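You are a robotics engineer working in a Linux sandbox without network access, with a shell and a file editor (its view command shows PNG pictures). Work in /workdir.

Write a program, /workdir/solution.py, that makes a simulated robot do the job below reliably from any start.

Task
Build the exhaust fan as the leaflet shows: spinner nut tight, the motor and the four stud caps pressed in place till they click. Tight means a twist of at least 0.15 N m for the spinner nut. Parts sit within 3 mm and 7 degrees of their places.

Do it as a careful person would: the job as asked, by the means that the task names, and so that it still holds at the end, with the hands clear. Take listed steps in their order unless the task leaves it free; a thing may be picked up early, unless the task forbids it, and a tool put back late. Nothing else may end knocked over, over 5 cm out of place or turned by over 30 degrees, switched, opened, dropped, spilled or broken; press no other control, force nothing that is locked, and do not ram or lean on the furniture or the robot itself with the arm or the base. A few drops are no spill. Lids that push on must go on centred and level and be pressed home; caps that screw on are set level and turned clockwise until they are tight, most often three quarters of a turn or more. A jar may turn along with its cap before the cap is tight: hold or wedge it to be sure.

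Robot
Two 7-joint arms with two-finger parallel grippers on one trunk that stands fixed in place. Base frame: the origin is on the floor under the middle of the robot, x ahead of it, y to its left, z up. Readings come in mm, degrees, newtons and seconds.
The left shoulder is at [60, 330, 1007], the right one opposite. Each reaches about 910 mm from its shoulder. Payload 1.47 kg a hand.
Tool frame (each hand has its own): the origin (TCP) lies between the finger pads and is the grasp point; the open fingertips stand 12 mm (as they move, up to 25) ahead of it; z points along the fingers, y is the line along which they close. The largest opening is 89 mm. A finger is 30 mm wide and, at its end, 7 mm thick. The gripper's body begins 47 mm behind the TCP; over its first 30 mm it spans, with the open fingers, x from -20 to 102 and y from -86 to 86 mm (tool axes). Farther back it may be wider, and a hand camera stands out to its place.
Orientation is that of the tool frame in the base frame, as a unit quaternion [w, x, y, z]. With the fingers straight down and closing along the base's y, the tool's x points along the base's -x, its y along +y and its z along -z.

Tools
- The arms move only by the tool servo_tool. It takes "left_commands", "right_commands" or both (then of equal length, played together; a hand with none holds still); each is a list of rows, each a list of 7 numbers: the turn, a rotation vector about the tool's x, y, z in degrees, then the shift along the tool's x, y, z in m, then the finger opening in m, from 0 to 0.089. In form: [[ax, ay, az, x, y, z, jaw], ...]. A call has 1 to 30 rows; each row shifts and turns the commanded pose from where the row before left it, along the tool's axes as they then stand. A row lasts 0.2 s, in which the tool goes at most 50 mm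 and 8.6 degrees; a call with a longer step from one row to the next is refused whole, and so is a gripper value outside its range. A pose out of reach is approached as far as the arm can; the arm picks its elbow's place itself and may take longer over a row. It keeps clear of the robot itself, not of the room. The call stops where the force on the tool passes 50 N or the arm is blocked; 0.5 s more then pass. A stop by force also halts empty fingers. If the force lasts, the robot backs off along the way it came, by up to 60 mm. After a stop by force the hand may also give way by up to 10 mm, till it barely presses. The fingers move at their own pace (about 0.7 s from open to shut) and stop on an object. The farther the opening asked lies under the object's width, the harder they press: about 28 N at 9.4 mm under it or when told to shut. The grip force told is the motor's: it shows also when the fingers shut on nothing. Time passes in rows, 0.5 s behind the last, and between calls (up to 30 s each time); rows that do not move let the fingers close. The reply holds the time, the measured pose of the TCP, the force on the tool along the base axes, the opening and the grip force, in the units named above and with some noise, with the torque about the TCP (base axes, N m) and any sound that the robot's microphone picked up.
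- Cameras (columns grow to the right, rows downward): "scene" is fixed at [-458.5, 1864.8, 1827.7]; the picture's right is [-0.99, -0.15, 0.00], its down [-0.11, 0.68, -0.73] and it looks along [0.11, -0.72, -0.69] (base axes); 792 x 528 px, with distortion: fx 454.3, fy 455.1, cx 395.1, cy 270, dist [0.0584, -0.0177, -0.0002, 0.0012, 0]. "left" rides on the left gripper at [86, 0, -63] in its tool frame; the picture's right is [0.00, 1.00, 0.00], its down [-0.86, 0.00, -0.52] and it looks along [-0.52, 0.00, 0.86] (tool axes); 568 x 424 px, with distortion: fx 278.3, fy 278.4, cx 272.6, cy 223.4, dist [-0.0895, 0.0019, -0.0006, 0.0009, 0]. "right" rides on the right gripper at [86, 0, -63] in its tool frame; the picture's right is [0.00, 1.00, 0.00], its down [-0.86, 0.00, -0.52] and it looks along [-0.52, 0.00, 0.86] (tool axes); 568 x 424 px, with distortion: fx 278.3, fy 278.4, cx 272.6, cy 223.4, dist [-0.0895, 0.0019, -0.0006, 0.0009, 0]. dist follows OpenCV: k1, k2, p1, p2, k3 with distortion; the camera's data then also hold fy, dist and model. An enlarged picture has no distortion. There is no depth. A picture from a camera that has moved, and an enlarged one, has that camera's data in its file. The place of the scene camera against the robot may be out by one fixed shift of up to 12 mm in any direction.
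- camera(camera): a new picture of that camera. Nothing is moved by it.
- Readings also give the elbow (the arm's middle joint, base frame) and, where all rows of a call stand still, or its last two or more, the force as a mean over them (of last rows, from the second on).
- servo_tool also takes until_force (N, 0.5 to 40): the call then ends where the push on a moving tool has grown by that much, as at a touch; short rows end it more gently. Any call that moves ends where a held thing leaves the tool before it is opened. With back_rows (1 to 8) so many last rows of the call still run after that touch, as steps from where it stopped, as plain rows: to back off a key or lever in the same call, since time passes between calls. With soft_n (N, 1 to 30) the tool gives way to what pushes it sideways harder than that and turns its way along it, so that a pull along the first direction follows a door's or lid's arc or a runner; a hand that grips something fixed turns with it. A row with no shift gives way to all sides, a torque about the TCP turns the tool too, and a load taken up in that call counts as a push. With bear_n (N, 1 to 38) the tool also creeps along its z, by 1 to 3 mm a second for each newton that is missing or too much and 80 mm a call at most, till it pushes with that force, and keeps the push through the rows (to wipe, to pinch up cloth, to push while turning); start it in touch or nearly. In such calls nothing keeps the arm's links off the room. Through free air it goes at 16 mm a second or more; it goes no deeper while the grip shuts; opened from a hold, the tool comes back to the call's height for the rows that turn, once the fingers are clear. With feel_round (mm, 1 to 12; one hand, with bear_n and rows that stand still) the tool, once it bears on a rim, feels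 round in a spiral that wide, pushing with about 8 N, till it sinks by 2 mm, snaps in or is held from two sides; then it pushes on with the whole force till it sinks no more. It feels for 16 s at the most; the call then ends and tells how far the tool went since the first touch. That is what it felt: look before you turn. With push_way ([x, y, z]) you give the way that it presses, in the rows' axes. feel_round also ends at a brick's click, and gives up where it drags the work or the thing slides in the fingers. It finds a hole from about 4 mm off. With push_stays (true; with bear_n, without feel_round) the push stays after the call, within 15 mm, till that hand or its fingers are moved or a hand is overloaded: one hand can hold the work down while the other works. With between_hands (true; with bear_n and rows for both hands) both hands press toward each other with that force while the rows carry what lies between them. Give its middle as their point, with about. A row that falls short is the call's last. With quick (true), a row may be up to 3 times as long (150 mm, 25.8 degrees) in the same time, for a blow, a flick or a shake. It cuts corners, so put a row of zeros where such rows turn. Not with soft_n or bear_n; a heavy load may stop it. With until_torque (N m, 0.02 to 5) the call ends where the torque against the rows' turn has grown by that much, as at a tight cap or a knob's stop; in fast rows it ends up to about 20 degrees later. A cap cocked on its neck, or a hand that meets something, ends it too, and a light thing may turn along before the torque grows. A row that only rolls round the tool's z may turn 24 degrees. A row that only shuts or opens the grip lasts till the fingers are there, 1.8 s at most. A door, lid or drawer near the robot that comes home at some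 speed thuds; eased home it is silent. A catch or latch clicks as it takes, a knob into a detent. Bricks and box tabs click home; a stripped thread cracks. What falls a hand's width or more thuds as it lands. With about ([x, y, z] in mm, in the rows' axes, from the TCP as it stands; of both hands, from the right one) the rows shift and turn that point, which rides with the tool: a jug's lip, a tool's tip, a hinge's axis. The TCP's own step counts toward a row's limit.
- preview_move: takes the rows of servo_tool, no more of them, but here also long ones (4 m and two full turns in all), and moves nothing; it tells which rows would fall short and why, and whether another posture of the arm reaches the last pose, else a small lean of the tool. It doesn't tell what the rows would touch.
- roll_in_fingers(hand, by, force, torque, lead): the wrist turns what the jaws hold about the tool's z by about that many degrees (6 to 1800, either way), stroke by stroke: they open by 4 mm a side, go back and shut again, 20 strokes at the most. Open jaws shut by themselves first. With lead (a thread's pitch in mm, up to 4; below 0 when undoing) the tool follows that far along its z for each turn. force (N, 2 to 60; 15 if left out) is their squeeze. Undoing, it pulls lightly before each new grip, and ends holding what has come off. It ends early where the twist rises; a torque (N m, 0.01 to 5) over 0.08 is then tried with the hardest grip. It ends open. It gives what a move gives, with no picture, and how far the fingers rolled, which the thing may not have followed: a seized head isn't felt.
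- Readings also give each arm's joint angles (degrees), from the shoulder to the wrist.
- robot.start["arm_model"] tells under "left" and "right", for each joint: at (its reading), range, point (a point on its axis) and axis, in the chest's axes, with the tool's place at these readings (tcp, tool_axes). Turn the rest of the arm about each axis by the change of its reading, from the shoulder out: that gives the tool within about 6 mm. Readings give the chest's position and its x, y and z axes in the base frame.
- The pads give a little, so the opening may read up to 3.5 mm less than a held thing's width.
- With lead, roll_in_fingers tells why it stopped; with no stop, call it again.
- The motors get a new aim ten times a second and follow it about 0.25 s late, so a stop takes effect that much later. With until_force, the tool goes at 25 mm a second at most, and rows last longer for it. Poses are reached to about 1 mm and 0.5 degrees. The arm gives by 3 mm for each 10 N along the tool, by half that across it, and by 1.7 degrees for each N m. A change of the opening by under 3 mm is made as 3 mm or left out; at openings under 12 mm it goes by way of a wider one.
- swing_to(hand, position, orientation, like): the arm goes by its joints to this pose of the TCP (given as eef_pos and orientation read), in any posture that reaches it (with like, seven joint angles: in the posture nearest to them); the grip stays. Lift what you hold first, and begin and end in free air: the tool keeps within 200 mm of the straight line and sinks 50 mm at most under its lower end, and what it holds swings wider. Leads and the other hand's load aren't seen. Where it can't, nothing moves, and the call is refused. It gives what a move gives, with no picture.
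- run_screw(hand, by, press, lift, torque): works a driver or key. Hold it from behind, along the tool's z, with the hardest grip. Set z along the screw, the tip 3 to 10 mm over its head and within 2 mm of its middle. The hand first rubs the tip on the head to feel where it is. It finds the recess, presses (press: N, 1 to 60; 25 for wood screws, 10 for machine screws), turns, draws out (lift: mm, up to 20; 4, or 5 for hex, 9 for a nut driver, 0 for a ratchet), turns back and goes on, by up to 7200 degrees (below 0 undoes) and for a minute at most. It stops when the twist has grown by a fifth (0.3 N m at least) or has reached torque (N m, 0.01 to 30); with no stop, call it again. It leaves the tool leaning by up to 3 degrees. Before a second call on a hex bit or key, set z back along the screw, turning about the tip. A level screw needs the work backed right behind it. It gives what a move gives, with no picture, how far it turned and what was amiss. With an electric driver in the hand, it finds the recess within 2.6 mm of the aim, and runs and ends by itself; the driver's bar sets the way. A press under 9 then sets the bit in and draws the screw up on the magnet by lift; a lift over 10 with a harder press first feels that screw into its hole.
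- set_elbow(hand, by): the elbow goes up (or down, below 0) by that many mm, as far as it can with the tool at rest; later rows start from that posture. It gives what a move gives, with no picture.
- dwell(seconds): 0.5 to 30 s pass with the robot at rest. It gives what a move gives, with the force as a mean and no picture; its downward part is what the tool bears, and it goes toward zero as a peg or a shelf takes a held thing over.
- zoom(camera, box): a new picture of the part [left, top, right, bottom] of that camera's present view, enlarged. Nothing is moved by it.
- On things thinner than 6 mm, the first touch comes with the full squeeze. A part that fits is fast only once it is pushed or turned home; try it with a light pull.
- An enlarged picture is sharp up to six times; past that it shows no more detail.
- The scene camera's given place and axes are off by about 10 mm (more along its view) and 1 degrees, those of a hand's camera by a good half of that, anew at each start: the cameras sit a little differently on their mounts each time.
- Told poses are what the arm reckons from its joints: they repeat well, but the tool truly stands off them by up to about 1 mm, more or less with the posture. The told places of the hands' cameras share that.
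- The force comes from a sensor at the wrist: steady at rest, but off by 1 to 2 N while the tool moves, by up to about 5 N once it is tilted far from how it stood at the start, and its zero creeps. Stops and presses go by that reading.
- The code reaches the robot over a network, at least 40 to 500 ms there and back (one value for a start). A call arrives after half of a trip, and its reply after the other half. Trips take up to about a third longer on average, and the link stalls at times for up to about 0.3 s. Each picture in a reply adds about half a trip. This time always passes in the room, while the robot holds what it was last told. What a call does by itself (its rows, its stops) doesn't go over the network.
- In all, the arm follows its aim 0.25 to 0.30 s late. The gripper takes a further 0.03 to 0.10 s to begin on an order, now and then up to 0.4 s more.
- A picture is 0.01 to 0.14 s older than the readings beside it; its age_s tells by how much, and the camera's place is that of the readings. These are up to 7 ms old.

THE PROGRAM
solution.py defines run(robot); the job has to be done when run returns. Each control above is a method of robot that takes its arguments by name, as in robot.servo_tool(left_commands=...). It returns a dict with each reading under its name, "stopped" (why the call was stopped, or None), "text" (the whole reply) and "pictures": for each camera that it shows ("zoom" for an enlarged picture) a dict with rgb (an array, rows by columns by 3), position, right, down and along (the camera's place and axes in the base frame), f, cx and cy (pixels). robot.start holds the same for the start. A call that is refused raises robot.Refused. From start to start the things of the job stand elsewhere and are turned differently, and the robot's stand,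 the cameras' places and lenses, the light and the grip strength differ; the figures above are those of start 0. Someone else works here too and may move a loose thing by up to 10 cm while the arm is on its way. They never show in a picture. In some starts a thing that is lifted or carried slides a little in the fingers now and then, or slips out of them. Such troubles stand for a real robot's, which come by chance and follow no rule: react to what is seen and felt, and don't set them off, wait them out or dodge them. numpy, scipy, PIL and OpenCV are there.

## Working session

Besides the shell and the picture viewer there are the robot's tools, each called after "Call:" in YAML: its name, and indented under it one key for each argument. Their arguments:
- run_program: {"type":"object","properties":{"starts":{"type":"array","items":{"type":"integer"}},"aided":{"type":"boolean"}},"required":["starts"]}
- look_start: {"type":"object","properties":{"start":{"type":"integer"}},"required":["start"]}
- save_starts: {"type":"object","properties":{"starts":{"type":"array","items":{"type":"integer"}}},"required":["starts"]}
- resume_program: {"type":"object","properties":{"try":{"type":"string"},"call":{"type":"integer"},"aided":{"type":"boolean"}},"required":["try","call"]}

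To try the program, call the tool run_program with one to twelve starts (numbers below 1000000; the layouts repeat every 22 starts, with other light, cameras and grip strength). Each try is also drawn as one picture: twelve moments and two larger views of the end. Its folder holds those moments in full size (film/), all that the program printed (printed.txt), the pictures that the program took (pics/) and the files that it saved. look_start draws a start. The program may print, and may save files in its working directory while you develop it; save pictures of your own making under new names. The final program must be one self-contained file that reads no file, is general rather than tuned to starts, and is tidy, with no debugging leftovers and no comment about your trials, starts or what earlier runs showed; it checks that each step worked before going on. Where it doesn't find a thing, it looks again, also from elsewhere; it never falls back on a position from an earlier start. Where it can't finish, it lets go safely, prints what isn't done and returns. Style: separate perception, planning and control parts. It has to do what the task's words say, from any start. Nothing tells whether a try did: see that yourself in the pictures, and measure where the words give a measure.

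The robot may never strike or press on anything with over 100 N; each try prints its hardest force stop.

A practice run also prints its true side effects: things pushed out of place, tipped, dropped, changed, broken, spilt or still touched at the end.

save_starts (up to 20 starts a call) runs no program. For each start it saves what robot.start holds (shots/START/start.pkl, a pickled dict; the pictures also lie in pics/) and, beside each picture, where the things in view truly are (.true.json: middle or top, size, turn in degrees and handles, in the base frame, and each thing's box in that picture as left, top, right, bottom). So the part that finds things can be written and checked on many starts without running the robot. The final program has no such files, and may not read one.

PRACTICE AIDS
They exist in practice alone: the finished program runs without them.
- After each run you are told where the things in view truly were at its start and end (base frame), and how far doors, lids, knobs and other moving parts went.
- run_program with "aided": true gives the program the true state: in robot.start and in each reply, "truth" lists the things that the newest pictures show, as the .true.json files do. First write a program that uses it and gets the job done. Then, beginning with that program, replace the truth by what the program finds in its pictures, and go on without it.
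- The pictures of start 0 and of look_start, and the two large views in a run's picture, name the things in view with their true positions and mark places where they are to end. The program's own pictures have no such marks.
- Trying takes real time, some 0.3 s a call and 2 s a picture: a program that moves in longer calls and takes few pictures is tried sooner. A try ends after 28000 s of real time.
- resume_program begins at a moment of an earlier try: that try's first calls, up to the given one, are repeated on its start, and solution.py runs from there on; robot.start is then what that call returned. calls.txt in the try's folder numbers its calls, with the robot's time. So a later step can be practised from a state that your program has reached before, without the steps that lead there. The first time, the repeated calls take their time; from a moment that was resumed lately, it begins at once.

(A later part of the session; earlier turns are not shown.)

```bash
cd /workdir; cat > summ.py <<'E'
import json,pickle,glob
for s in range(24):
    T={}
    for c in ('scene','left','right'):
        for t in json.load(open(f'shots/{s}/pics/000_{c}.true.json'))['things']:
            T[(t['name'],tuple(t['centre']))]=t
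    d=pickle.load(open(f'shots/{s}/start.pkl','rb'))
    print('==',s,d['left_eef_pos'],d['right_eef_pos'],d['left_orientation'],d['right_orientation'],d['chest position'], d['pictures']['scene']['position'], [ (d['pictures'][c]['f'],d['pictures'][c]['rgb'].shape) for c in ('left','right')])
    names={}
    for (n,c),t in T.items(): names.setdefault(n,[]).append(t)
    for n,l in sorted(names.items()):
        print('   ',n,len(l),l[0]['size'],[(tuple(int(x) for x in t['centre']),int(t['yaw'])) for t in l])
E
python3 summ.py
```

```text
== 0 [422.3, 189.0, 1016.4] [427.9, -176.9, 1038.4] [0.0, 0.0, 1.0, 0.0] [0.0, 0.0, 1.0, 0.0] [0.1, 0.0, 1006.9] [-458.5 1864.8 1827.7] [(278.3, (424, 568, 3)), (278.3, (424, 568, 3))]
    blade hub 1 [56.0, 53.0, 22.0] [((772, -217, 755), -99)]
    exhaust fan frame 1 [196.0, 196.0, 44.0] [((702, 104, 762), -87)]
    guard tray 1 [240.0, 280.0, 12.0] [((691, 374, 746), -90)]
    orange fan vane 5 [62.0, 50.0, 18.0] [((598, -91, 753), -99), ((582, -190, 753), -99), ((659, -101, 753), -99), ((643, -200, 753), -99), ((720, -111, 753), -99)]
    spinner nut 1 [48.0, 48.0, 18.0] [((705, -206, 753), -99)]
    square motor 1 [52.0, 52.0, 56.0] [((789, -112, 772), -99)]
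    stud cap 4 [16.0, 16.0, 15.0] [((591, 449, 751), -90), ((591, 399, 751), -90), ((591, 349, 751), -90), ((591, 299, 751), -90)]
    vane tray 1 [240.0, 280.0, 15.0] [((689, -155, 747), -99)]
    wire guard 1 [172.0, 172.0, 64.0] [((723, 374, 776), -90)]
== 1 [438.2, 149.3, 1064.3] [358.9, -596.2, 1193.1] [0.001, 0.0, 1.0, -0.001] [0.0, 0.0, 1.0, 0.0] [-0.2, 0.1, 1006.9] [-872.5 2509.3 1983.3] [(278.3, (424, 568, 3)), (278.3, (424, 568, 3))]
    blade hub 1 [56.0, 53.0, 22.0] [((799, -199, 755), -91)]
    exhaust fan frame 1 [196.0, 196.0, 44.0] [((717, 116, 762), -101)]
    orange fan vane 5 [62.0, 50.0, 18.0] [((608, -101, 753), -91), ((607, -201, 753), -91), ((670, -102, 753), -91), ((669, -202, 753), -91), ((732, -102, 753), -91)]
    spinner nut 1 [48.0, 48.0, 18.0] [((731, -199, 753), -91)]
    square motor 1 [52.0, 52.0, 56.0] [((800, -93, 772), -91)]
    stud cap 4 [16.0, 16.0, 15.0] [((590, 450, 751), -90), ((590, 400, 751), -90), ((590, 350, 751), -90), ((590, 300, 751), -90)]
    wire guard 1 [172.0, 172.0, 64.0] [((722, 375, 776), -90)]
== 2 [424.0, 186.4, 1025.1] [353.4, -167.9, 1095.3] [0.0, -0.002, 1.0, -0.001] [0.0, 0.0, 1.0, 0.0] [-0.1, -0.1, 1006.8] [-379.8 2456.5 2266. ] [(278.3, (424, 568, 3)), (278.3, (424, 568, 3))]
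    blade hub 1 [56.0, 53.0, 22.0] [((777, -252, 755), -93)]
    exhaust fan frame 1 [196.0, 196.0, 44.0] [((740, 67, 762), -82)]
    guard tray 1 [240.0, 280.0, 12.0] [((704, 325, 746), -88)]
    orange fan vane 5 [62.0, 50.0, 18.0] [((591, -145, 753), -93), ((585, -245, 753), -93), ((653, -148, 753), -93), ((647, -248, 753), -93), ((715, -152, 753), -93)]
    spinner nut 1 [48.0, 48.0, 18.0] [((709, -248, 753), -93)]
    square motor 1 [52.0, 52.0, 56.0] [((783, -146, 772), -93)]
    stud cap 4 [16.0, 16.0, 15.0] [((602, 397, 751), -88), ((603, 347, 751), -88), ((605, 297, 751), -88), ((606, 247, 751), -88)]
    wire guard 1 [172.0, 172.0, 64.0] [((736, 326, 776), -88)]
== 3 [366.8, 136.8, 1083.0] [265.5, -539.7, 1021.1] [0.0, 0.001, 1.0, 0.0] [0.0, 0.0, 1.0, 0.0] [-0.2, 0.1, 1007.1] [-619.3 2466.7 2113.7] [(278.3, (424, 568, 3)), (278.3, (424, 568, 3))]
    blade hub 1 [56.0, 53.0, 22.0] [((796, -255, 755), -93)]
    exhaust fan frame 1 [196.0, 196.0, 44.0] [((704, 83, 762), -88)]
    orange fan vane 5 [62.0, 50.0, 18.0] [((609, -148, 753), -93), ((604, -248, 753), -93), ((671, -151, 753), -93), ((666, -251, 753), -93), ((733, -155, 753), -93)]
    spinner nut 1 [48.0, 48.0, 18.0] [((728, -251, 753), -93)]
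    square motor 1 [52.0, 52.0, 56.0] [((801, -149, 772), -93)]
    stud cap 4 [16.0, 16.0, 15.0] [((590, 400, 751), -90), ((590, 350, 751), -90), ((590, 300, 751), -90), ((590, 250, 751), -90)]
    wire guard 1 [172.0, 172.0, 64.0] [((722, 325, 776), -90)]
== 4 [397.1, 237.5, 1097.5] [293.3, -508.2, 1172.5] [0.0, 0.001, 1.0, 0.001] [0.0, 0.0, 1.0, 0.0] [-0.1, -0.0, 1007.0] [-1003.5  1866.2  1277.5] [(278.3, (424, 568, 3)), (278.3, (424, 568, 3))]
    blade hub 1 [56.0, 53.0, 22.0] [((793, -141, 755), -83)]
    exhaust fan frame 1 [196.0, 196.0, 44.0] [((722, 183, 762), -90)]
    orange fan vane 5 [62.0, 50.0, 18.0] [((591, -67, 753), -83), ((603, -166, 753), -83), ((653, -60, 753), -83), ((664, -159, 753), -83), ((715, -53, 753), -83)]
    spinner nut 1 [48.0, 48.0, 18.0] [((725, -149, 753), -83)]
    square motor 1 [52.0, 52.0, 56.0] [((781, -36, 772), -83)]
    stud cap 4 [16.0, 16.0, 15.0] [((612, 497, 751), -88), ((614, 447, 751), -88), ((616, 397, 751), -88), ((618, 347, 751), -88)]
    wire guard 1 [172.0, 172.0, 64.0] [((747, 428, 776), -88)]
== 5 [375.5, 110.5, 1080.2] [400.8, -232.0, 1074.6] [0.0, 0.0, 1.0, 0.0] [0.0, 0.003, 1.0, 0.0] [-0.0, -0.3, 1006.9] [ 217.3 -484.3 2285.5] [(278.3, (424, 568, 3)), (278.3, (424, 568, 3))]
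    blade hub 1 [56.0, 53.0, 22.0] [((790, -261, 755), -96)]
    exhaust fan frame 1 [196.0, 196.0, 44.0] [((713, 62, 762), -94)]
    orange fan vane 5 [62.0, 50.0, 18.0] [((611, -144, 753), -96), ((600, -243, 753), -96), ((672, -151, 753), -96), ((661, -250, 753), -96), ((734, -157, 753), -96)]
    spinner nut 1 [48.0, 48.0, 18.0] [((723, -253, 753), -96)]
    square motor 1 [52.0, 52.0, 56.0] [((802, -155, 772), -96)]
    stud cap 4 [16.0, 16.0, 15.0] [((611, 423, 751), -99), ((603, 374, 751), -99), ((595, 325, 751), -99), ((587, 275, 751), -99)]
    wire guard 1 [172.0, 172.0, 64.0] [((729, 328, 776), -99)]
== 6 [483.9, 250.5, 1008.0] [373.4, -117.0, 1088.2] [0.0, 0.0, 1.0, 0.0] [0.0, -0.001, 1.0, 0.0] [-0.0, 0.1, 1006.9] [-371.3 2131.6 2137.5] [(278.3, (424, 568, 3)), (278.3, (424, 568, 3))]
    blade hub 1 [56.0, 53.0, 22.0] [((791, -157, 755), -94)]
    exhaust fan frame 1 [196.0, 196.0, 44.0] [((745, 182, 762), -94)]
    guard tray 1 [240.0, 280.0, 12.0] [((697, 429, 746), -92)]
    orange fan vane 5 [62.0, 50.0, 18.0] [((607, -47, 753), -94), ((600, -147, 753), -94), ((669, -52, 753), -94), ((662, -151, 753), -94), ((731, -56, 753), -94)]
    spinner nut 1 [48.0, 48.0, 18.0] [((724, -152, 753), -94)]
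    square motor 1 [52.0, 52.0, 56.0] [((799, -52, 772), -94)]
    stud cap 4 [16.0, 16.0, 15.0] [((600, 507, 751), -92), ((598, 457, 751), -92), ((597, 407, 751), -92), ((595, 357, 751), -92)]
    wire guard 1 [172.0, 172.0, 64.0] [((729, 428, 776), -92)]
== 7 [430.0, 171.2, 1036.7] [264.5, -541.2, 1089.2] [0.0, 0.0, 1.0, 0.0] [-0.002, 0.0, 1.0, 0.0] [0.1, 0.1, 1007.1] [-253.3 2017.5 2170.9] [(278.3, (424, 568, 3)), (278.3, (424, 568, 3))]
    blade hub 1 [56.0, 53.0, 22.0] [((804, -251, 755), -95)]
    exhaust fan frame 1 [196.0, 196.0, 44.0] [((719, 60, 762), -89)]
    guard tray 1 [240.0, 280.0, 12.0] [((704, 339, 746), -83)]
    orange fan vane 5 [62.0, 50.0, 18.0] [((621, -138, 753), -95), ((613, -238, 753), -95), ((683, -144, 753), -95), ((674, -243, 753), -95), ((745, -149, 753), -95)]
    spinner nut 1 [48.0, 48.0, 18.0] [((736, -245, 753), -95)]
    square motor 1 [52.0, 52.0, 56.0] [((813, -145, 772), -95)]
    stud cap 4 [16.0, 16.0, 15.0] [((596, 402, 751), -83), ((602, 353, 751), -83), ((608, 303, 751), -83), ((614, 253, 751), -83)]
    wire guard 1 [172.0, 172.0, 64.0] [((736, 343, 776), -83)]
== 8 [409.3, 216.1, 1096.5] [446.4, -121.0, 1039.4] [0.0, 0.0, 1.0, 0.0] [0.001, -0.001, 1.0, 0.0] [-0.1, -0.1, 1007.0] [-608.5 2713.3 1893.9] [(278.3, (424, 568, 3)), (278.3, (424, 568, 3))]
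    blade hub 1 [56.0, 53.0, 22.0] [((808, -148, 755), -93)]
    exhaust fan frame 1 [196.0, 196.0, 44.0] [((710, 152, 762), -87)]
    orange fan vane 5 [62.0, 50.0, 18.0] [((621, -41, 753), -93), ((616, -141, 753), -93), ((683, -45, 753), -93), ((678, -145, 753), -93), ((745, -48, 753), -93)]
    spinner nut 1 [48.0, 48.0, 18.0] [((740, -145, 753), -93)]
    square motor 1 [52.0, 52.0, 56.0] [((813, -42, 772), -93)]
    stud cap 4 [16.0, 16.0, 15.0] [((608, 499, 751), -85), ((613, 449, 751), -85), ((617, 399, 751), -85), ((622, 349, 751), -85)]
    vane tray 1 [240.0, 280.0, 15.0] [((718, -95, 747), -93)]
    wire guard 1 [172.0, 172.0, 64.0] [((746, 437, 776), -85)]
== 9 [485.1, 265.1, 993.4] [428.1, -175.3, 1018.7] [0.001, 0.0, 1.0, 0.0] [0.0, -0.001, 1.0, -0.001] [-0.0, 0.1, 1006.9] [-373.9 1776.9 1959. ] [(278.3, (424, 568, 3)), (278.3, (424, 568, 3))]
    blade hub 1 [56.0, 53.0, 22.0] [((782, -193, 755), -90)]
    exhaust fan frame 1 [196.0, 196.0, 44.0] [((730, 132, 762), -88)]
    guard tray 1 [240.0, 280.0, 12.0] [((710, 378, 746), -86)]
    orange fan vane 5 [62.0, 50.0, 18.0] [((590, -96, 753), -90), ((590, -196, 753), -90), ((652, -96, 753), -90), ((652, -196, 753), -90), ((714, -96, 753), -90)]
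    spinner nut 1 [48.0, 48.0, 18.0] [((714, -193, 753), -90)]
    square motor 1 [52.0, 52.0, 56.0] [((782, -87, 772), -90)]
    stud cap 4 [16.0, 16.0, 15.0] [((605, 446, 751), -86), ((609, 396, 751), -86), ((612, 346, 751), -86), ((616, 296, 751), -86)]
    vane tray 1 [240.0, 280.0, 15.0] [((690, -145, 747), -90)]
    wire guard 1 [172.0, 172.0, 64.0] [((742, 381, 776), -86)]
== 10 [422.8, 188.5, 1062.3] [422.4, -188.8, 1073.7] [0.0, 0.0, 1.0, 0.0] [0.0, 0.001, 1.0, 0.0] [-0.0, -0.0, 1007.0] [-1102.7  2032.5  1618.6] [(278.3, (424, 568, 3)), (278.3, (424, 568, 3))]
    blade hub 1 [56.0, 53.0, 22.0] [((774, -278, 755), -106)]
    exhaust fan frame 1 [196.0, 196.0, 44.0] [((746, 90, 762), -91)]
    orange fan vane 5 [62.0, 50.0, 18.0] [((616, -132, 753), -106), ((589, -229, 753), -106), ((676, -149, 753), -106), ((648, -245, 753), -106), ((735, -166, 753), -106)]
    spinner nut 1 [48.0, 48.0, 18.0] [((709, -259, 753), -106)]
    square motor 1 [52.0, 52.0, 56.0] [((803, -176, 772), -106)]
    stud cap 4 [16.0, 16.0, 15.0] [((609, 412, 751), -93), ((607, 362, 751), -93), ((605, 312, 751), -93), ((602, 262, 751), -93)]
    vane tray 1 [240.0, 280.0, 15.0] [((699, -206, 747), -106)]
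    wire guard 1 [172.0, 172.0, 64.0] [((738, 331, 776), -93)]
== 11 [423.6, 186.4, 1053.1] [364.1, -146.3, 1093.6] [0.0, 0.0, 1.0, 0.0] [0.001, 0.002, 1.0, -0.001] [0.1, -0.1, 1007.0] [-234.6 2012.9 2211. ] [(278.3, (424, 568, 3)), (278.3, (424, 568, 3))]
    blade hub 1 [56.0, 53.0, 22.0] [((782, -243, 755), -90)]
    exhaust fan frame 1 [196.0, 196.0, 44.0] [((722, 66, 762), -104)]
    guard tray 1 [240.0, 280.0, 12.0] [((700, 334, 746), -94)]
    orange fan vane 5 [62.0, 50.0, 18.0] [((590, -146, 753), -90), ((590, -246, 753), -90), ((652, -146, 753), -90), ((652, -246, 753), -90), ((714, -146, 753), -90)]
    spinner nut 1 [48.0, 48.0, 18.0] [((714, -243, 753), -90)]
    square motor 1 [52.0, 52.0, 56.0] [((782, -137, 772), -90)]
    stud cap 4 [16.0, 16.0, 15.0] [((606, 416, 751), -94), ((602, 366, 751), -94), ((599, 317, 751), -94), ((595, 267, 751), -94)]
    wire guard 1 [172.0, 172.0, 64.0] [((732, 331, 776), -94)]
== 12 [386.6, 254.3, 1098.1] [377.8, -103.6, 1096.5] [0.001, 0.0, 1.0, -0.001] [0.0, 0.0, 1.0, 0.0] [0.0, 0.1, 1006.9] [  55.6 2651.1 2183.5] [(278.3, (424, 568, 3)), (278.3, (424, 568, 3))]
    blade hub 1 [56.0, 53.0, 22.0] [((790, -152, 755), -89)]
    exhaust fan frame 1 [196.0, 196.0, 44.0] [((705, 153, 762), -92)]
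    orange fan vane 5 [62.0, 50.0, 18.0] [((597, -59, 753), -89), ((599, -159, 753), -89), ((659, -58, 753), -89), ((661, -158, 753), -89), ((721, -57, 753), -89)]
    spinner nut 1 [48.0, 48.0, 18.0] [((722, -153, 753), -89)]
    square motor 1 [52.0, 52.0, 56.0] [((789, -46, 772), -89)]
    stud cap 4 [16.0, 16.0, 15.0] [((599, 497, 751), -95), ((595, 447, 751), -95), ((591, 397, 751), -95), ((586, 348, 751), -95)]
    wire guard 1 [172.0, 172.0, 64.0] [((724, 411, 776), -95)]
== 13 [375.2, 113.0, 1064.8] [426.8, -178.9, 1048.6] [-0.001, -0.001, 1.0, 0.001] [0.001, 0.0, 1.0, 0.0] [0.0, 0.0, 1006.9] [-243.  2099.  2094.8] [(278.3, (424, 568, 3)), (278.3, (424, 568, 3))]
    blade hub 1 [56.0, 53.0, 22.0] [((779, -259, 755), -95)]
    exhaust fan frame 1 [196.0, 196.0, 44.0] [((703, 68, 762), -81)]
    orange fan vane 5 [62.0, 50.0, 18.0] [((597, -147, 753), -95), ((588, -246, 753), -95), ((658, -152, 753), -95), ((650, -252, 753), -95), ((720, -157, 753), -95)]
    spinner nut 1 [48.0, 48.0, 18.0] [((712, -254, 753), -95)]
    square motor 1 [52.0, 52.0, 56.0] [((789, -154, 772), -95)]
    stud cap 4 [16.0, 16.0, 15.0] [((592, 397, 751), -90), ((592, 347, 751), -90), ((592, 297, 751), -90), ((591, 247, 751), -90)]
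    vane tray 1 [240.0, 280.0, 15.0] [((692, -204, 747), -95)]
    wire guard 1 [172.0, 172.0, 64.0] [((724, 321, 776), -90)]
== 14 [410.6, 214.0, 1038.6] [521.7, -209.7, 987.6] [0.0, 0.0, 1.0, 0.0] [0.0, 0.0, 1.0, 0.0] [-0.1, 0.0, 1007.1] [-369.2 1906.9 1782.6] [(278.3, (424, 568, 3)), (278.3, (424, 568, 3))]
    blade hub 1 [56.0, 53.0, 22.0] [((801, -198, 755), -90)]
    exhaust fan frame 1 [196.0, 196.0, 44.0] [((740, 126, 762), -95)]
    guard tray 1 [240.0, 280.0, 12.0] [((693, 385, 746), -88)]
    orange fan vane 5 [62.0, 50.0, 18.0] [((608, -103, 753), -90), ((609, -203, 753), -90), ((670, -102, 753), -90), ((671, -202, 753), -90), ((732, -102, 753), -90)]
    spinner nut 1 [48.0, 48.0, 18.0] [((733, -199, 753), -90)]
    square motor 1 [52.0, 52.0, 56.0] [((800, -92, 772), -90)]
    stud cap 4 [16.0, 16.0, 15.0] [((591, 457, 751), -88), ((593, 407, 751), -88), ((594, 357, 751), -88), ((596, 307, 751), -88)]
    vane tray 1 [240.0, 280.0, 15.0] [((708, -151, 747), -90)]
    wire guard 1 [172.0, 172.0, 64.0] [((725, 386, 776), -88)]
== 15 [425.3, 182.1, 1040.0] [514.0, -231.2, 990.2] [0.0, 0.0, 1.0, 0.0] [0.001, 0.0, 1.0, 0.0] [-0.0, 0.1, 1007.0] [-590.1 1991.  2127.9] [(278.3, (424, 568, 3)), (278.3, (424, 568, 3))]
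    blade hub 1 [56.0, 53.0, 22.0] [((791, -261, 755), -97)]
    exhaust fan frame 1 [196.0, 196.0, 44.0] [((735, 73, 762), -83)]
    guard tray 1 [240.0, 280.0, 12.0] [((702, 330, 746), -94)]
    orange fan vane 5 [62.0, 50.0, 18.0] [((613, -141, 753), -97), ((601, -240, 753), -97), ((675, -149, 753), -97), ((662, -248, 753), -97), ((736, -157, 753), -97)]
    spinner nut 1 [48.0, 48.0, 18.0] [((724, -252, 753), -97)]
    square motor 1 [52.0, 52.0, 56.0] [((804, -156, 772), -97)]
    stud cap 4 [16.0, 16.0, 15.0] [((607, 412, 751), -94), ((604, 362, 751), -94), ((600, 312, 751), -94), ((597, 262, 751), -94)]
    vane tray 1 [240.0, 280.0, 15.0] [((706, -202, 747), -97)]
    wire guard 1 [172.0, 172.0, 64.0] [((734, 328, 776), -94)]
== 16 [438.2, 148.2, 993.1] [439.3, -220.2, 999.3] [0.0, 0.0, 1.0, 0.0] [0.001, 0.001, 1.0, 0.001] [-0.1, -0.1, 1006.8] [-490.9 1737.3 1845.3] [(278.3, (424, 568, 3)), (278.3, (424, 568, 3))]
    blade hub 1 [56.0, 53.0, 22.0] [((780, -304, 755), -96)]
    exhaust fan frame 1 [196.0, 196.0, 44.0] [((724, 23, 762), -81)]
    guard tray 1 [240.0, 280.0, 12.0] [((690, 275, 746), -90)]
    orange fan vane 5 [62.0, 50.0, 18.0] [((599, -189, 753), -96), ((589, -289, 753), -96), ((660, -195, 753), -96), ((650, -295, 753), -96), ((722, -202, 753), -96)]
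    spinner nut 1 [48.0, 48.0, 18.0] [((712, -298, 753), -96)]
    square motor 1 [52.0, 52.0, 56.0] [((790, -199, 772), -96)]
    stud cap 4 [16.0, 16.0, 15.0] [((590, 350, 751), -90), ((590, 300, 751), -90), ((590, 250, 751), -90), ((590, 200, 751), -90)]
    vane tray 1 [240.0, 280.0, 15.0] [((693, -247, 747), -96)]
    wire guard 1 [172.0, 172.0, 64.0] [((722, 275, 776), -90)]
== 17 [433.9, 161.7, 1068.3] [423.7, -245.9, 1097.2] [0.001, -0.001, 1.0, -0.001] [0.0, 0.0, 1.0, 0.0] [-0.1, 0.0, 1006.9] [-433.5 2127.8 1924.8] [(278.3, (424, 568, 3)), (278.3, (424, 568, 3))]
    blade hub 1 [56.0, 53.0, 22.0] [((782, -290, 755), -90)]
    exhaust fan frame 1 [196.0, 196.0, 44.0] [((699, 30, 762), -86)]
    guard tray 1 [240.0, 280.0, 12.0] [((708, 283, 746), -95)]
    orange fan vane 5 [62.0, 50.0, 18.0] [((590, -195, 753), -90), ((590, -295, 753), -90), ((652, -194, 753), -90), ((652, -294, 753), -90), ((714, -194, 753), -90)]
    spinner nut 1 [48.0, 48.0, 18.0] [((714, -291, 753), -90)]
    square motor 1 [52.0, 52.0, 56.0] [((782, -184, 772), -90)]
    stud cap 4 [16.0, 16.0, 15.0] [((615, 366, 751), -95), ((611, 316, 751), -95), ((607, 266, 751), -95), ((603, 216, 751), -95)]
    vane tray 1 [240.0, 280.0, 15.0] [((690, -243, 747), -90)]
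    wire guard 1 [172.0, 172.0, 64.0] [((740, 280, 776), -95)]
== 18 [448.1, 116.1, 989.6] [568.5, -333.9, 1021.5] [0.001, 0.0, 1.0, 0.0] [0.001, 0.001, 1.0, 0.001] [0.1, 0.1, 1006.9] [ 115.2 1554.8 2173.6] [(278.3, (424, 568, 3)), (278.3, (424, 568, 3))]
    blade hub 1 [56.0, 53.0, 22.0] [((795, -240, 755), -85)]
    exhaust fan frame 1 [196.0, 196.0, 44.0] [((721, 50, 762), -86)]
    guard tray 1 [240.0, 280.0, 12.0] [((709, 334, 746), -98)]
    orange fan vane 5 [62.0, 50.0, 18.0] [((596, -160, 753), -85), ((604, -260, 753), -85), ((658, -155, 753), -85), ((666, -255, 753), -85), ((719, -150, 753), -85)]
    spinner nut 1 [48.0, 48.0, 18.0] [((727, -246, 753), -85)]
    square motor 1 [52.0, 52.0, 56.0] [((786, -135, 772), -85)]
    stud cap 4 [16.0, 16.0, 15.0] [((620, 423, 751), -98), ((613, 373, 751), -98), ((606, 324, 751), -98), ((599, 274, 751), -98)]
    vane tray 1 [240.0, 280.0, 15.0] [((699, -200, 747), -85)]
    wire guard 1 [172.0, 172.0, 64.0] [((740, 329, 776), -98)]
== 19 [438.8, 146.9, 1049.9] [362.6, -147.6, 1089.1] [0.0, 0.0, 1.0, 0.0] [0.0, 0.0, 1.0, 0.0] [0.2, 0.0, 1007.0] [  67.1 2294.8 1912.4] [(278.3, (424, 568, 3)), (278.3, (424, 568, 3))]
    blade hub 1 [56.0, 53.0, 22.0] [((782, -193, 755), -90)]
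    exhaust fan frame 1 [196.0, 196.0, 44.0] [((703, 103, 762), -90)]
    orange fan vane 5 [62.0, 50.0, 18.0] [((590, -96, 753), -90), ((590, -196, 753), -90), ((652, -96, 753), -90), ((652, -196, 753), -90), ((714, -96, 753), -90)]
    spinner nut 1 [48.0, 48.0, 18.0] [((714, -193, 753), -90)]
    square motor 1 [52.0, 52.0, 56.0] [((782, -87, 772), -90)]
    stud cap 4 [16.0, 16.0, 15.0] [((599, 421, 751), -86), ((602, 371, 751), -86), ((605, 322, 751), -86), ((608, 272, 751), -86)]
    wire guard 1 [172.0, 172.0, 64.0] [((736, 355, 776), -86)]
== 20 [441.2, 140.8, 1027.6] [428.2, -174.2, 1068.3] [0.001, 0.0, 1.0, 0.001] [-0.001, -0.001, 1.0, 0.0] [-0.1, 0.0, 1007.1] [-307.7 1846.4 1834.7] [(278.3, (424, 568, 3)), (278.3, (424, 568, 3))]
    blade hub 1 [56.0, 53.0, 22.0] [((788, -255, 755), -94)]
    exhaust fan frame 1 [196.0, 196.0, 44.0] [((696, 70, 762), -88)]
    guard tray 1 [240.0, 280.0, 12.0] [((709, 328, 746), -93)]
    orange fan vane 5 [62.0, 50.0, 18.0] [((604, -144, 753), -94), ((597, -244, 753), -94), ((666, -149, 753), -94), ((659, -248, 753), -94), ((728, -153, 753), -94)]
    spinner nut 1 [48.0, 48.0, 18.0] [((721, -250, 753), -94)]
    square motor 1 [52.0, 52.0, 56.0] [((796, -149, 772), -94)]
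    stud cap 4 [16.0, 16.0, 15.0] [((612, 407, 751), -93), ((610, 357, 751), -93), ((607, 307, 751), -93), ((605, 258, 751), -93)]
    vane tray 1 [240.0, 280.0, 15.0] [((700, -200, 747), -94)]
    wire guard 1 [172.0, 172.0, 64.0] [((740, 326, 776), -93)]
== 21 [446.1, 123.3, 1020.7] [419.7, -195.0, 1009.2] [0.0, -0.001, 1.0, 0.0] [0.0, 0.0, 1.0, 0.0] [-0.0, 0.0, 1007.1] [   7.3 2078.7 2156.1] [(278.3, (424, 568, 3)), (278.3, (424, 568, 3))]
    blade hub 1 [56.0, 53.0, 22.0] [((782, -243, 755), -90)]
    exhaust fan frame 1 [196.0, 196.0, 44.0] [((706, 82, 762), -93)]
    guard tray 1 [240.0, 280.0, 12.0] [((702, 333, 746), -85)]
    orange fan vane 5 [62.0, 50.0, 18.0] [((590, -146, 753), -90), ((590, -246, 753), -90), ((652, -146, 753), -90), ((652, -246, 753), -90), ((714, -146, 753), -90)]
    spinner nut 1 [48.0, 48.0, 18.0] [((714, -243, 753), -90)]
    square motor 1 [52.0, 52.0, 56.0] [((782, -137, 772), -90)]
    stud cap 4 [16.0, 16.0, 15.0] [((596, 399, 751), -85), ((600, 349, 751), -85), ((605, 299, 751), -85), ((609, 249, 751), -85)]
    vane tray 1 [240.0, 280.0, 15.0] [((690, -195, 747), -90)]
    wire guard 1 [172.0, 172.0, 64.0] [((734, 335, 776), -85)]
== 22 [413.6, 209.0, 1019.0] [424.6, -185.0, 1052.8] [0.0, 0.0, 1.0, 0.0] [0.0, 0.0, 1.0, -0.002] [0.0, -0.0, 1007.2] [-670.5 2018.2 2125.2] [(278.3, (424, 568, 3)), (278.3, (424, 568, 3))]
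    blade hub 1 [56.0, 53.0, 22.0] [((772, -217, 755), -99)]
    exhaust fan frame 1 [196.0, 196.0, 44.0] [((702, 104, 762), -87)]
    guard tray 1 [240.0, 280.0, 12.0] [((691, 374, 746), -90)]
    orange fan vane 5 [62.0, 50.0, 18.0] [((598, -91, 753), -99), ((582, -190, 753), -99), ((659, -101, 753), -99), ((643, -200, 753), -99), ((720, -111, 753), -99)]
    spinner nut 1 [48.0, 48.0, 18.0] [((705, -206, 753), -99)]
    square motor 1 [52.0, 52.0, 56.0] [((789, -112, 772), -99)]
    stud cap 4 [16.0, 16.0, 15.0] [((591, 449, 751), -90), ((591, 399, 751), -90), ((591, 349, 751), -90), ((591, 299, 751), -90)]
    vane tray 1 [240.0, 280.0, 15.0] [((689, -155, 747), -99)]
    wire guard 1 [172.0, 172.0, 64.0] [((723, 374, 776), -90)]
== 23 [474.7, 244.7, 1011.0] [427.9, -176.8, 1070.5] [0.001, 0.0, 1.0, 0.0] [0.001, 0.001, 1.0, 0.0] [-0.0, 0.1, 1006.8] [-798.3 2443.9 2162.2] [(278.3, (424, 568, 3)), (278.3, (424, 568, 3))]
    blade hub 1 [56.0, 53.0, 22.0] [((799, -199, 755), -91)]
    exhaust fan frame 1 [196.0, 196.0, 44.0] [((717, 116, 762), -101)]
    guard tray 1 [240.0, 280.0, 12.0] [((690, 375, 746), -90)]
    orange fan vane 5 [62.0, 50.0, 18.0] [((608, -101, 753), -91), ((607, -201, 753), -91), ((670, -102, 753), -91), ((669, -202, 753), -91), ((732, -102, 753), -91)]
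    spinner nut 1 [48.0, 48.0, 18.0] [((731, -199, 753), -91)]
    square motor 1 [52.0, 52.0, 56.0] [((800, -93, 772), -91)]
    stud cap 4 [16.0, 16.0, 15.0] [((590, 450, 751), -90), ((590, 400, 751), -90), ((590, 350, 751), -90), ((590, 300, 751), -90)]
    vane tray 1 [240.0, 280.0, 15.0] [((707, -150, 747), -91)]
    wire guard 1 [172.0, 172.0, 64.0] [((722, 375, 776), -90)]
```

```bash
cd /workdir; mkdir -p dev; cat > dev/base.py <<'E'
import numpy as np, cv2, pickle
from scipy.spatial.transform import Rotation as Rot
from PIL import Image
def qR(q):
    return Rot.from_quat([q[1],q[2],q[3],q[0]]).as_matrix()
def Rq(R):
    q=Rot.from_matrix(R).as_quat(); return [float(q[3]),float(q[0]),float(q[1]),float(q[2])]
def Rz(d): return Rot.from_euler('z',d,degrees=True).as_matrix()
def Ry(d): return Rot.from_euler('y',d,degrees=True).as_matrix()
def Rx(d): return Rot.from_euler('x',d,degrees=True).as_matrix()
DOWN=np.diag([-1.,1,-1])
class Arm:
    def __init__(s,robot,hand,st):
        s.r=robot; s.h=hand; s.st=st; s.jaw=min(89.,st['last'][hand+'_finger_gap'])
    @property
    def last(s): return s.st['last']
    @property
    def p(s): return np.array(s.last[s.h+'_eef_pos'],float)
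    @property
    def R(s): return qR(s.last[s.h+'_orientation'])
    def rows(s,p,R,jaw,step=40.,astep=7.,n=None):
        p0,R0=s.p,s.R
        rv=Rot.from_matrix(R0.T@R).as_rotvec()
        if n is None: n=int(max(1,np.ceil(np.linalg.norm(p-p0)/step),np.ceil(np.degrees(np.linalg.norm(rv))/astep)))
        out=[];Rc=R0
        for i in range(n):
            d=Rc.T@((p-p0)/n)
            out.append([*np.degrees(rv/n),*(d/1000),jaw/1000]); Rc=Rc@Rot.from_rotvec(rv/n).as_matrix()
        return [[float(x) for x in r] for r in out]
    def send(s,rows,**kw):
        r=s.r.servo_tool(**{s.h+'_commands':rows},**kw); s.st['last']=r; return r
    def go(s,p=None,R=None,jaw=None,step=40.,astep=7.,n=None,**kw):
        p=s.p if p is None else np.array(p,float); R=s.R if R is None else R
        if jaw is not None: s.jaw=jaw
        rows=s.rows(p,R,s.jaw,step,astep,n)
        for i in range(0,len(rows),30):
            r=s.send(rows[i:i+30],**kw)
            if r['stopped']: break
        return r
    def grip(s,jaw):
        s.jaw=jaw; return s.send([[0,0,0,0,0,0,jaw/1000]])
def save(name,pic):
    Image.fromarray(pic['rgb']).save(name+'.png'); pickle.dump(pic,open(name+'.pkl','wb'))
E
cat > solution.py <<'E'
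import sys; sys.path.insert(0,'/workdir/dev')
from base import *
def run(robot):
    st={'last':robot.start}
    L=Arm(robot,'left',st); R=Arm(robot,'right',st)
    print(robot.start.keys())
    r=L.go([640,80,1000],Ry(-25)@DOWN); print(r['text']); print(r.keys(), r['pictures'].keys())
    r=robot.camera(camera='left'); save('a',r['pictures']['left']); print(r['text'])
    r=L.go([760,80,980],Ry(-30)@DOWN); print(r['text'])
    r=robot.camera(camera='left'); save('b',r['pictures']['left'])
    r=robot.zoom(camera='left',box=[142,80,426,292]); save('bz',r['pictures']['zoom']); print(r['text']); print({k:v for k,v in r['pictures']['zoom'].items() if k!='rgb'}, r['pictures']['zoom']['rgb'].shape)
E
```

```text
(no output)
```

Call:
run_program:
  starts: [0]
  aided: true

```text
start 0: the program ran to its end; ended at 6 s after 5 calls; force stops 0; side effects: none; picture: runs/004_start0/film.png
truly, at the start (base frame, mm): exhaust fan frame middle [702.0, 104.0, 762.0], turned -87.0 degrees; blade hub middle [772.0, -217.0, 755.0], turned -99.0 degrees; orange fan vane middle [598.0, -91.0, 753.0], turned -99.0 degrees; orange fan vane middle [582.0, -190.0, 753.0], turned -99.0 degrees; orange fan vane middle [659.0, -101.0, 753.0], turned -99.0 degrees; orange fan vane middle [643.0, -200.0, 753.0], turned -99.0 degrees; orange fan vane middle [720.0, -111.0, 753.0], turned -99.0 degrees; wire guard middle [723.0, 374.0, 776.0], turned -90.0 degrees; square motor middle [789.0, -112.0, 772.0], turned -99.0 degrees; spinner nut middle [705.0, -206.0, 753.0], turned -99.0 degrees; stud cap middle [591.0, 449.0, 751.0], turned -90.0 degrees; stud cap middle [591.0, 399.0, 751.0], turned -90.0 degrees; stud cap middle [591.0, 349.0, 751.0], turned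 -90.0 degrees; stud cap middle [591.0, 299.0, 751.0], turned -90.0 degrees; vane tray middle [689.0, -155.0, 747.0], turned -99.0 degrees; guard tray middle [691.0, 374.0, 746.0], turned -90.0 degrees
truly, at the end (base frame, mm): exhaust fan frame middle [702.0, 104.0, 762.0], turned -87.0 degrees; blade hub middle [772.0, -217.0, 755.0], turned -99.0 degrees; orange fan vane middle [598.0, -91.0, 753.0], turned -99.0 degrees; orange fan vane middle [582.0, -190.0, 753.0], turned -99.0 degrees; orange fan vane middle [659.0, -101.0, 753.0], turned -99.0 degrees; orange fan vane middle [643.0, -200.0, 753.0], turned -99.0 degrees; orange fan vane middle [720.0, -111.0, 753.0], turned -99.0 degrees; wire guard middle [723.0, 374.0, 776.0], turned -90.0 degrees; square motor middle [789.0, -112.0, 772.0], turned -99.0 degrees; spinner nut middle [705.0, -206.0, 753.0], turned -99.0 degrees; stud cap middle [591.0, 449.0, 751.0], turned -90.0 degrees; stud cap middle [591.0, 399.0, 751.0], turned -90.0 degrees; stud cap middle [591.0, 349.0, 751.0], turned -90.0 degrees; stud cap middle [591.0, 299.0, 751.0], turned -90.0 degrees; exhaust fan leaflet middle [1032.0, 117.0, 873.0], turned -80.0 degrees; vane tray middle [689.0, -155.0, 747.0], turned -99.0 degrees
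s', 'right_orientation', 'right_wrist_force', 'right_moment', 'right_finger_gap', 'right_grip_force', 'right_joint angles', 'right_elbow', 'chest position', 'chest axes', 'truth', 'pictures', 'arm_model'])
clock: 2.2
left_eef_pos: [640.4, 79.5, 1000.2]
left_orientation: [0.216, -0.001, 0.976, 0.002]
left_wrist_force: [0.6, 0.4, -0.1]
left_moment: [-0.03, 0.03, -0.03]
left_finger_gap: 88.7
left_grip_force: 0.1
left_joint angles: [38.2, 15.3, -13.4, 100.8, -10.9, 42.3, -147.2]
left_elbow: [166.9, 261.0, 1276.1]
right_eef_pos: [427.9, -176.9, 1038.4]
right_orientation: [0.0, 0.0, 1.0, 0.0]
right_wrist_force: [0.2, 0.0, 0.3]
right_moment: [0.0, 0.03, 0.0]
right_finger_gap: 88.7
right_grip_force: 0.0
right_joint angles: [82.0, -26.1, -49.0, 120.6, -19.8, 78.0, -139.7]
right_elbow: [86.1, -433.1, 1285.0]
left joints allow a turn about the tool's z of: [30.0, -360.0]
chest position: [0.1, 0.0, 1006.9]
chest axes: [[1.0, 0.0, 0.0], [0.0, 1.0, -0.0001], [0.0, 0.0001, 1.0]]
dict_keys(['stopped', 'text', 'clock', 'left_eef_pos', 'left_orientation', 'left_wrist_force', 'left_moment', 'left_finger_gap', 'left_grip_force', 'left_joint angles', 'left_elbow', 'right_eef_pos', 'right_orientation', 'right_wrist_force', 'right_moment', 'right_finger_gap', 'right_grip_force', 'right_joint angles', 'right_elbow', "left joints allow a turn about the tool's z of", 'chest position', 'chest axes', 'truth', 'pictures']) dict_keys([])
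taken
clock: 4.8
left_eef_pos: [759.9, 80.4, 979.1]
left_orientation: [0.256, 0.001, 0.967, -0.001]
left_wrist_force: [-0.3, 0.0, -0.6]
left_moment: [0.01, -0.1, -0.01]
left_finger_gap: 88.7
left_grip_force: 0.1
left_joint angles: [31.4, 36.6, -13.5, 75.7, -4.3, 40.9, -155.0]
left_elbow: [249.9, 228.0, 1212.0]
right_eef_pos: [427.9, -177.0, 1038.4]
right_orientation: [0.0, 0.0, 1.0, 0.0]
right_wrist_force: [-0.1, 0.1, 0.1]
right_moment: [0.0, -0.02, 0.0]
right_finger_gap: 88.7
right_grip_force: 0.0
right_joint angles: [82.0, -26.1, -49.0, 120.6, -19.8, 78.0, -139.7]
right_elbow: [86.1, -433.1, 1285.0]
left joints allow a turn about the tool's z of: [30.0, -360.0]
chest position: [0.2, 0.0, 1006.9]
chest axes: [[1.0, 0.0, 0.0], [0.0, 1.0, 0.0], [0.0, 0.0, 1.0]]
1.89 times; it has an f, cx and cy of its own
{'position': array([652.5,  81.7, 991.2]), 'right': array([ 0.0027,  1.    , -0.0023]), 'down': array([4.863e-01, 8.000e-04, 8.737e-01]), 'along': array([ 0.8737, -0.0035, -0.4863]), 'f': 527.1, 'cx': 260.4, 'cy': 286.7, 'age_s': 0.094} (421, 568, 3)
```

```bash
cd /workdir; ls -R runs/004_start0; cat runs/004_start0/calls.txt; python3 -c "
from PIL import Image
import numpy as np
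ims=[Image.open(f'runs/004_start0/{n}.png').rotate(180) for n in ('a','b')]
W=Image.new('RGB',(568*2*2,424*2))
for i,m in enumerate(ims): W.paste(m.resize((568*2,424*2),Image.LANCZOS),(i*568*2,0))
W.save('/tmp/v.png')"
```

```text
runs/004_start0:
a.pkl
a.png
b.pkl
b.png
bz.pkl
bz.png
calls.txt
film
film.png
pics
printed.txt
solution.py

runs/004_start0/film:
00_0s.png
01_0s.png
02_0s.png
03_5s.png
04_5s.png
05_5s.png
06_5s.png
07_5s.png
08_5s.png
09_6s.png
10_6s.png
11_6s.png

runs/004_start0/pics:
000_left.json
000_left.png
000_right.json
000_right.png
000_scene.json
000_scene.png
002_left.json
002_left.png
004_left.json
004_left.png
006_zoom.json
006_zoom.png
1 2.2 s servo_tool
2 2.6 s camera
3 4.8 s servo_tool
4 5.3 s camera
5 6.0 s zoom
```

View /tmp/v.png

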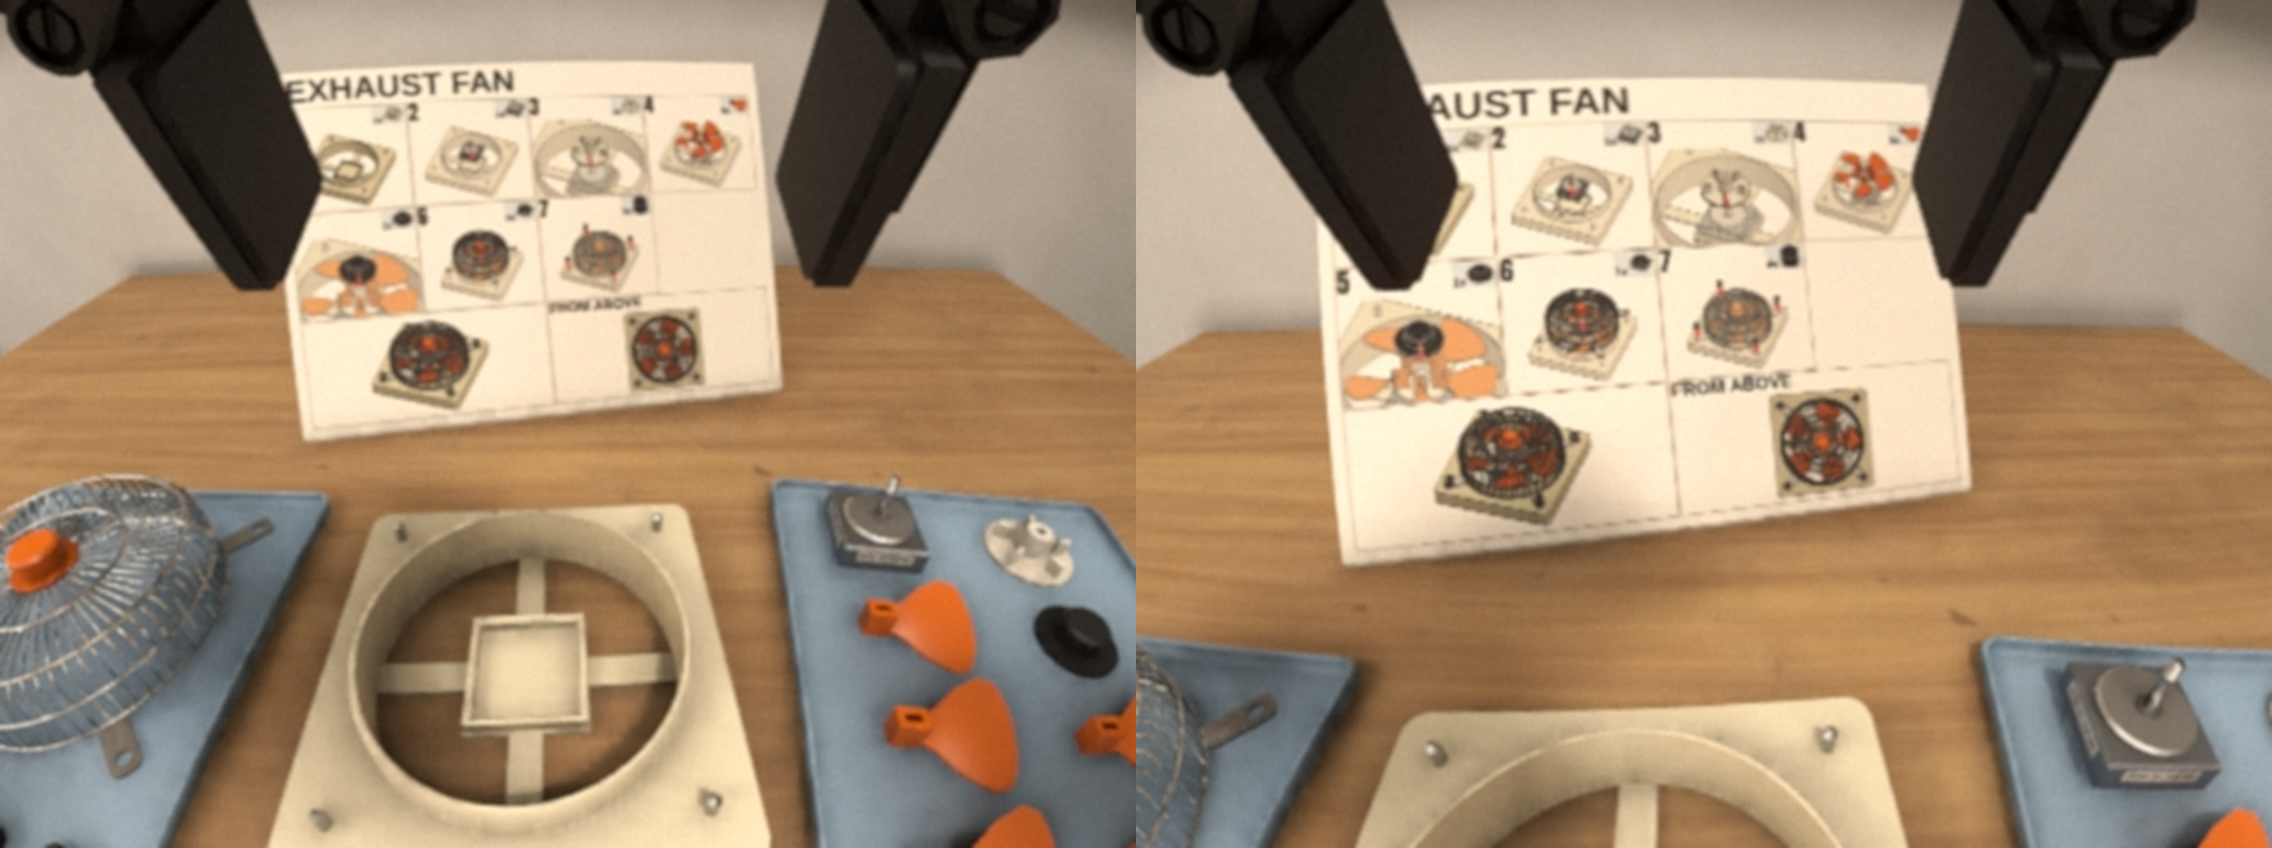

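```bash
cd /workdir; cat >> dev/base.py <<'E'
def project(pic,P):
    P=np.atleast_2d(np.array(P,float))-np.array(pic['position'])
    x=P@np.array(pic['right']);y=P@np.array(pic['down']);z=P@np.array(pic['along'])
    x=x/z;y=y/z
    if 'dist' in pic:
        k1,k2,p1,p2,k3=pic['dist'];r2=x*x+y*y;g=1+k1*r2+k2*r2*r2+k3*r2**3
        x,y=x*g+2*p1*x*y+p2*(r2+2*x*x),y*g+p1*(r2+2*y*y)+2*p2*x*y
    return np.c_[pic['f']*x+pic['cx'],pic.get('fy',pic['f'])*y+pic['cy']]
def campose(arm,cam0):
    p=arm.p;R=arm.R
    d=dict(cam0); d['position']=p+R@np.array([86,0,-63.]); d['right']=R@[0,1,0]; d['down']=R@[-.8561,0,-.5168]; d['along']=R@[-.5168,0,.8561]
    return d
def zoom_at(robot,arm,P,half,name):
    c=campose(arm,robot.start['pictures'][arm.h]); u,v=project(c,P)[0]
    d=np.linalg.norm(np.array(P)-c['position']); w=half/d*c['f']; h=w*424/568
    r=robot.zoom(camera=arm.h,box=[int(max(0,u-w)),int(max(0,v-h)),int(min(568,u+w)),int(min(424,v+h))]); save(name,r['pictures']['zoom']); return r
def look_from(arm,P,dist,elev,yaw=0,jaw=None):
    """camera looks at P from dist, its axis 'elev' degrees off the vertical"""
    R=Rz(yaw)@Ry(31.1-elev)@DOWN
    a=R@np.array([-.5168,0,.8561]); c=np.array(P,float)-a*dist
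    return arm.go(c-R@np.array([86,0,-63.]),R,jaw=jaw)
E
cat > solution.py <<'E'
import sys; sys.path.insert(0,'/workdir/dev')
from base import *
def run(robot):
    st={'last':robot.start}
    L=Arm(robot,'left',st); R=Arm(robot,'right',st)
    r=L.go([780,100,960],Rz(8)@Ry(-42)@DOWN); print(r['text'])
    r=robot.camera(camera='left'); save('b',r['pictures']['left'])
    c=np.array([1032,117,873.]); ex=np.array([np.cos(np.radians(-80)),np.sin(np.radians(-80)),0]); ez=np.array([0.35,0.06,0.93])
    k=0
    for j in (60,-15,-90):
        for i in (-120,-40,40,120):
            zoom_at(robot,L,c+ex*i+ez*j,60,f'z{k}'); k+=1
E
```

```text
(no output)
```

Call:
run_program:
  starts: [0]

```text
start 0: the program ran to its end; ended at 13 s after 14 calls; force stops 0; side effects: none; picture: runs/005_start0/film.png
truly, at the start (base frame, mm): exhaust fan frame middle [702.0, 104.0, 762.0], turned -87.0 degrees; blade hub middle [772.0, -217.0, 755.0], turned -99.0 degrees; orange fan vane middle [598.0, -91.0, 753.0], turned -99.0 degrees; orange fan vane middle [582.0, -190.0, 753.0], turned -99.0 degrees; orange fan vane middle [659.0, -101.0, 753.0], turned -99.0 degrees; orange fan vane middle [643.0, -200.0, 753.0], turned -99.0 degrees; orange fan vane middle [720.0, -111.0, 753.0], turned -99.0 degrees; wire guard middle [723.0, 374.0, 776.0], turned -90.0 degrees; square motor middle [789.0, -112.0, 772.0], turned -99.0 degrees; spinner nut middle [705.0, -206.0, 753.0], turned -99.0 degrees; stud cap middle [591.0, 449.0, 751.0], turned -90.0 degrees; stud cap middle [591.0, 399.0, 751.0], turned -90.0 degrees; stud cap middle [591.0, 349.0, 751.0], turned -90.0 degrees; stud cap middle [591.0, 299.0, 751.0], turned -90.0 degrees; vane tray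 middle [689.0, -155.0, 747.0], turned -99.0 degrees; guard tray middle [691.0, 374.0, 746.0], turned -90.0 degrees
truly, at the end (base frame, mm): exhaust fan frame middle [702.0, 104.0, 762.0], turned -87.0 degrees; blade hub middle [772.0, -217.0, 755.0], turned -99.0 degrees; orange fan vane middle [598.0, -91.0, 753.0], turned -99.0 degrees; orange fan vane middle [582.0, -190.0, 753.0], turned -99.0 degrees; orange fan vane middle [659.0, -101.0, 753.0], turned -99.0 degrees; orange fan vane middle [643.0, -200.0, 753.0], turned -99.0 degrees; orange fan vane middle [720.0, -111.0, 753.0], turned -99.0 degrees; wire guard middle [723.0, 374.0, 776.0], turned -90.0 degrees; square motor middle [789.0, -112.0, 772.0], turned -99.0 degrees; spinner nut middle [705.0, -206.0, 753.0], turned -99.0 degrees; stud cap middle [591.0, 449.0, 751.0], turned -90.0 degrees; stud cap middle [591.0, 399.0, 751.0], turned -90.0 degrees; stud cap middle [591.0, 349.0, 751.0], turned -90.0 degrees; stud cap middle [591.0, 299.0, 751.0], turned -90.0 degrees; exhaust fan leaflet middle [1032.0, 117.0, 873.0], turned -80.0 degrees; vane tray middle [689.0, -155.0, 747.0], turned -99.0 degrees
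clock: 2.9
left_eef_pos: [779.9, 100.1, 959.7]
left_orientation: [0.356, -0.066, 0.932, 0.025]
left_wrist_force: [-0.4, 0.0, 0.0]
left_moment: [0.02, -0.11, -0.02]
left_finger_gap: 88.7
left_grip_force: 0.1
left_joint angles: [37.0, 37.8, -22.0, 84.1, -17.9, 24.6, -134.3]
left_elbow: [245.9, 214.0, 1209.1]
right_eef_pos: [427.8, -176.9, 1038.4]
right_orientation: [0.0, 0.0, 1.0, 0.0]
right_wrist_force: [-0.1, -0.1, 0.2]
right_moment: [0.02, -0.02, 0.0]
right_finger_gap: 88.7
right_grip_force: 0.0
right_joint angles: [82.0, -26.1, -49.0, 120.6, -19.9, 78.0, -139.7]
right_elbow: [86.1, -433.1, 1285.0]
left joints allow a turn about the tool's z of: [50.0, -350.0]
chest position: [-0.0, 0.0, 1006.9]
chest axes: [[1.0, 0.0, 0.0001], [0.0, 1.0, 0.0], [-0.0001, 0.0, 1.0]]
```

```bash
cd /workdir; cat > dev/mont.py <<'E'
import sys
from PIL import Image, ImageDraw
# usage: mont.py out cols scale rot files...
out,cols,scale,rot=sys.argv[1],int(sys.argv[2]),float(sys.argv[3]),int(sys.argv[4]); fs=sys.argv[5:]
ims=[Image.open(f).convert('RGB').rotate(rot) for f in fs]
w=int(max(i.width for i in ims)*scale);h=int(max(i.height for i in ims)*scale)
W=Image.new('RGB',(w*cols,h*((len(ims)+cols-1)//cols)))
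for k,(m,f) in enumerate(zip(ims,fs)):
    m=m.resize((int(m.width*scale),int(m.height*scale)),Image.LANCZOS); ImageDraw.Draw(m).text((3,3),'/'.join(f.split('/')[-2:]),fill=(255,255,0))
    W.paste(m,(k%cols*w,k//cols*h))
W.save(out)
E
cd runs/005_start0; python3 ../../dev/mont.py /tmp/v.png 4 0.9 180 z0.png z1.png z2.png z3.png z4.png z5.png z6.png z7.png z8.png z9.png z10.png z11.png
```

```text
(no output)
```

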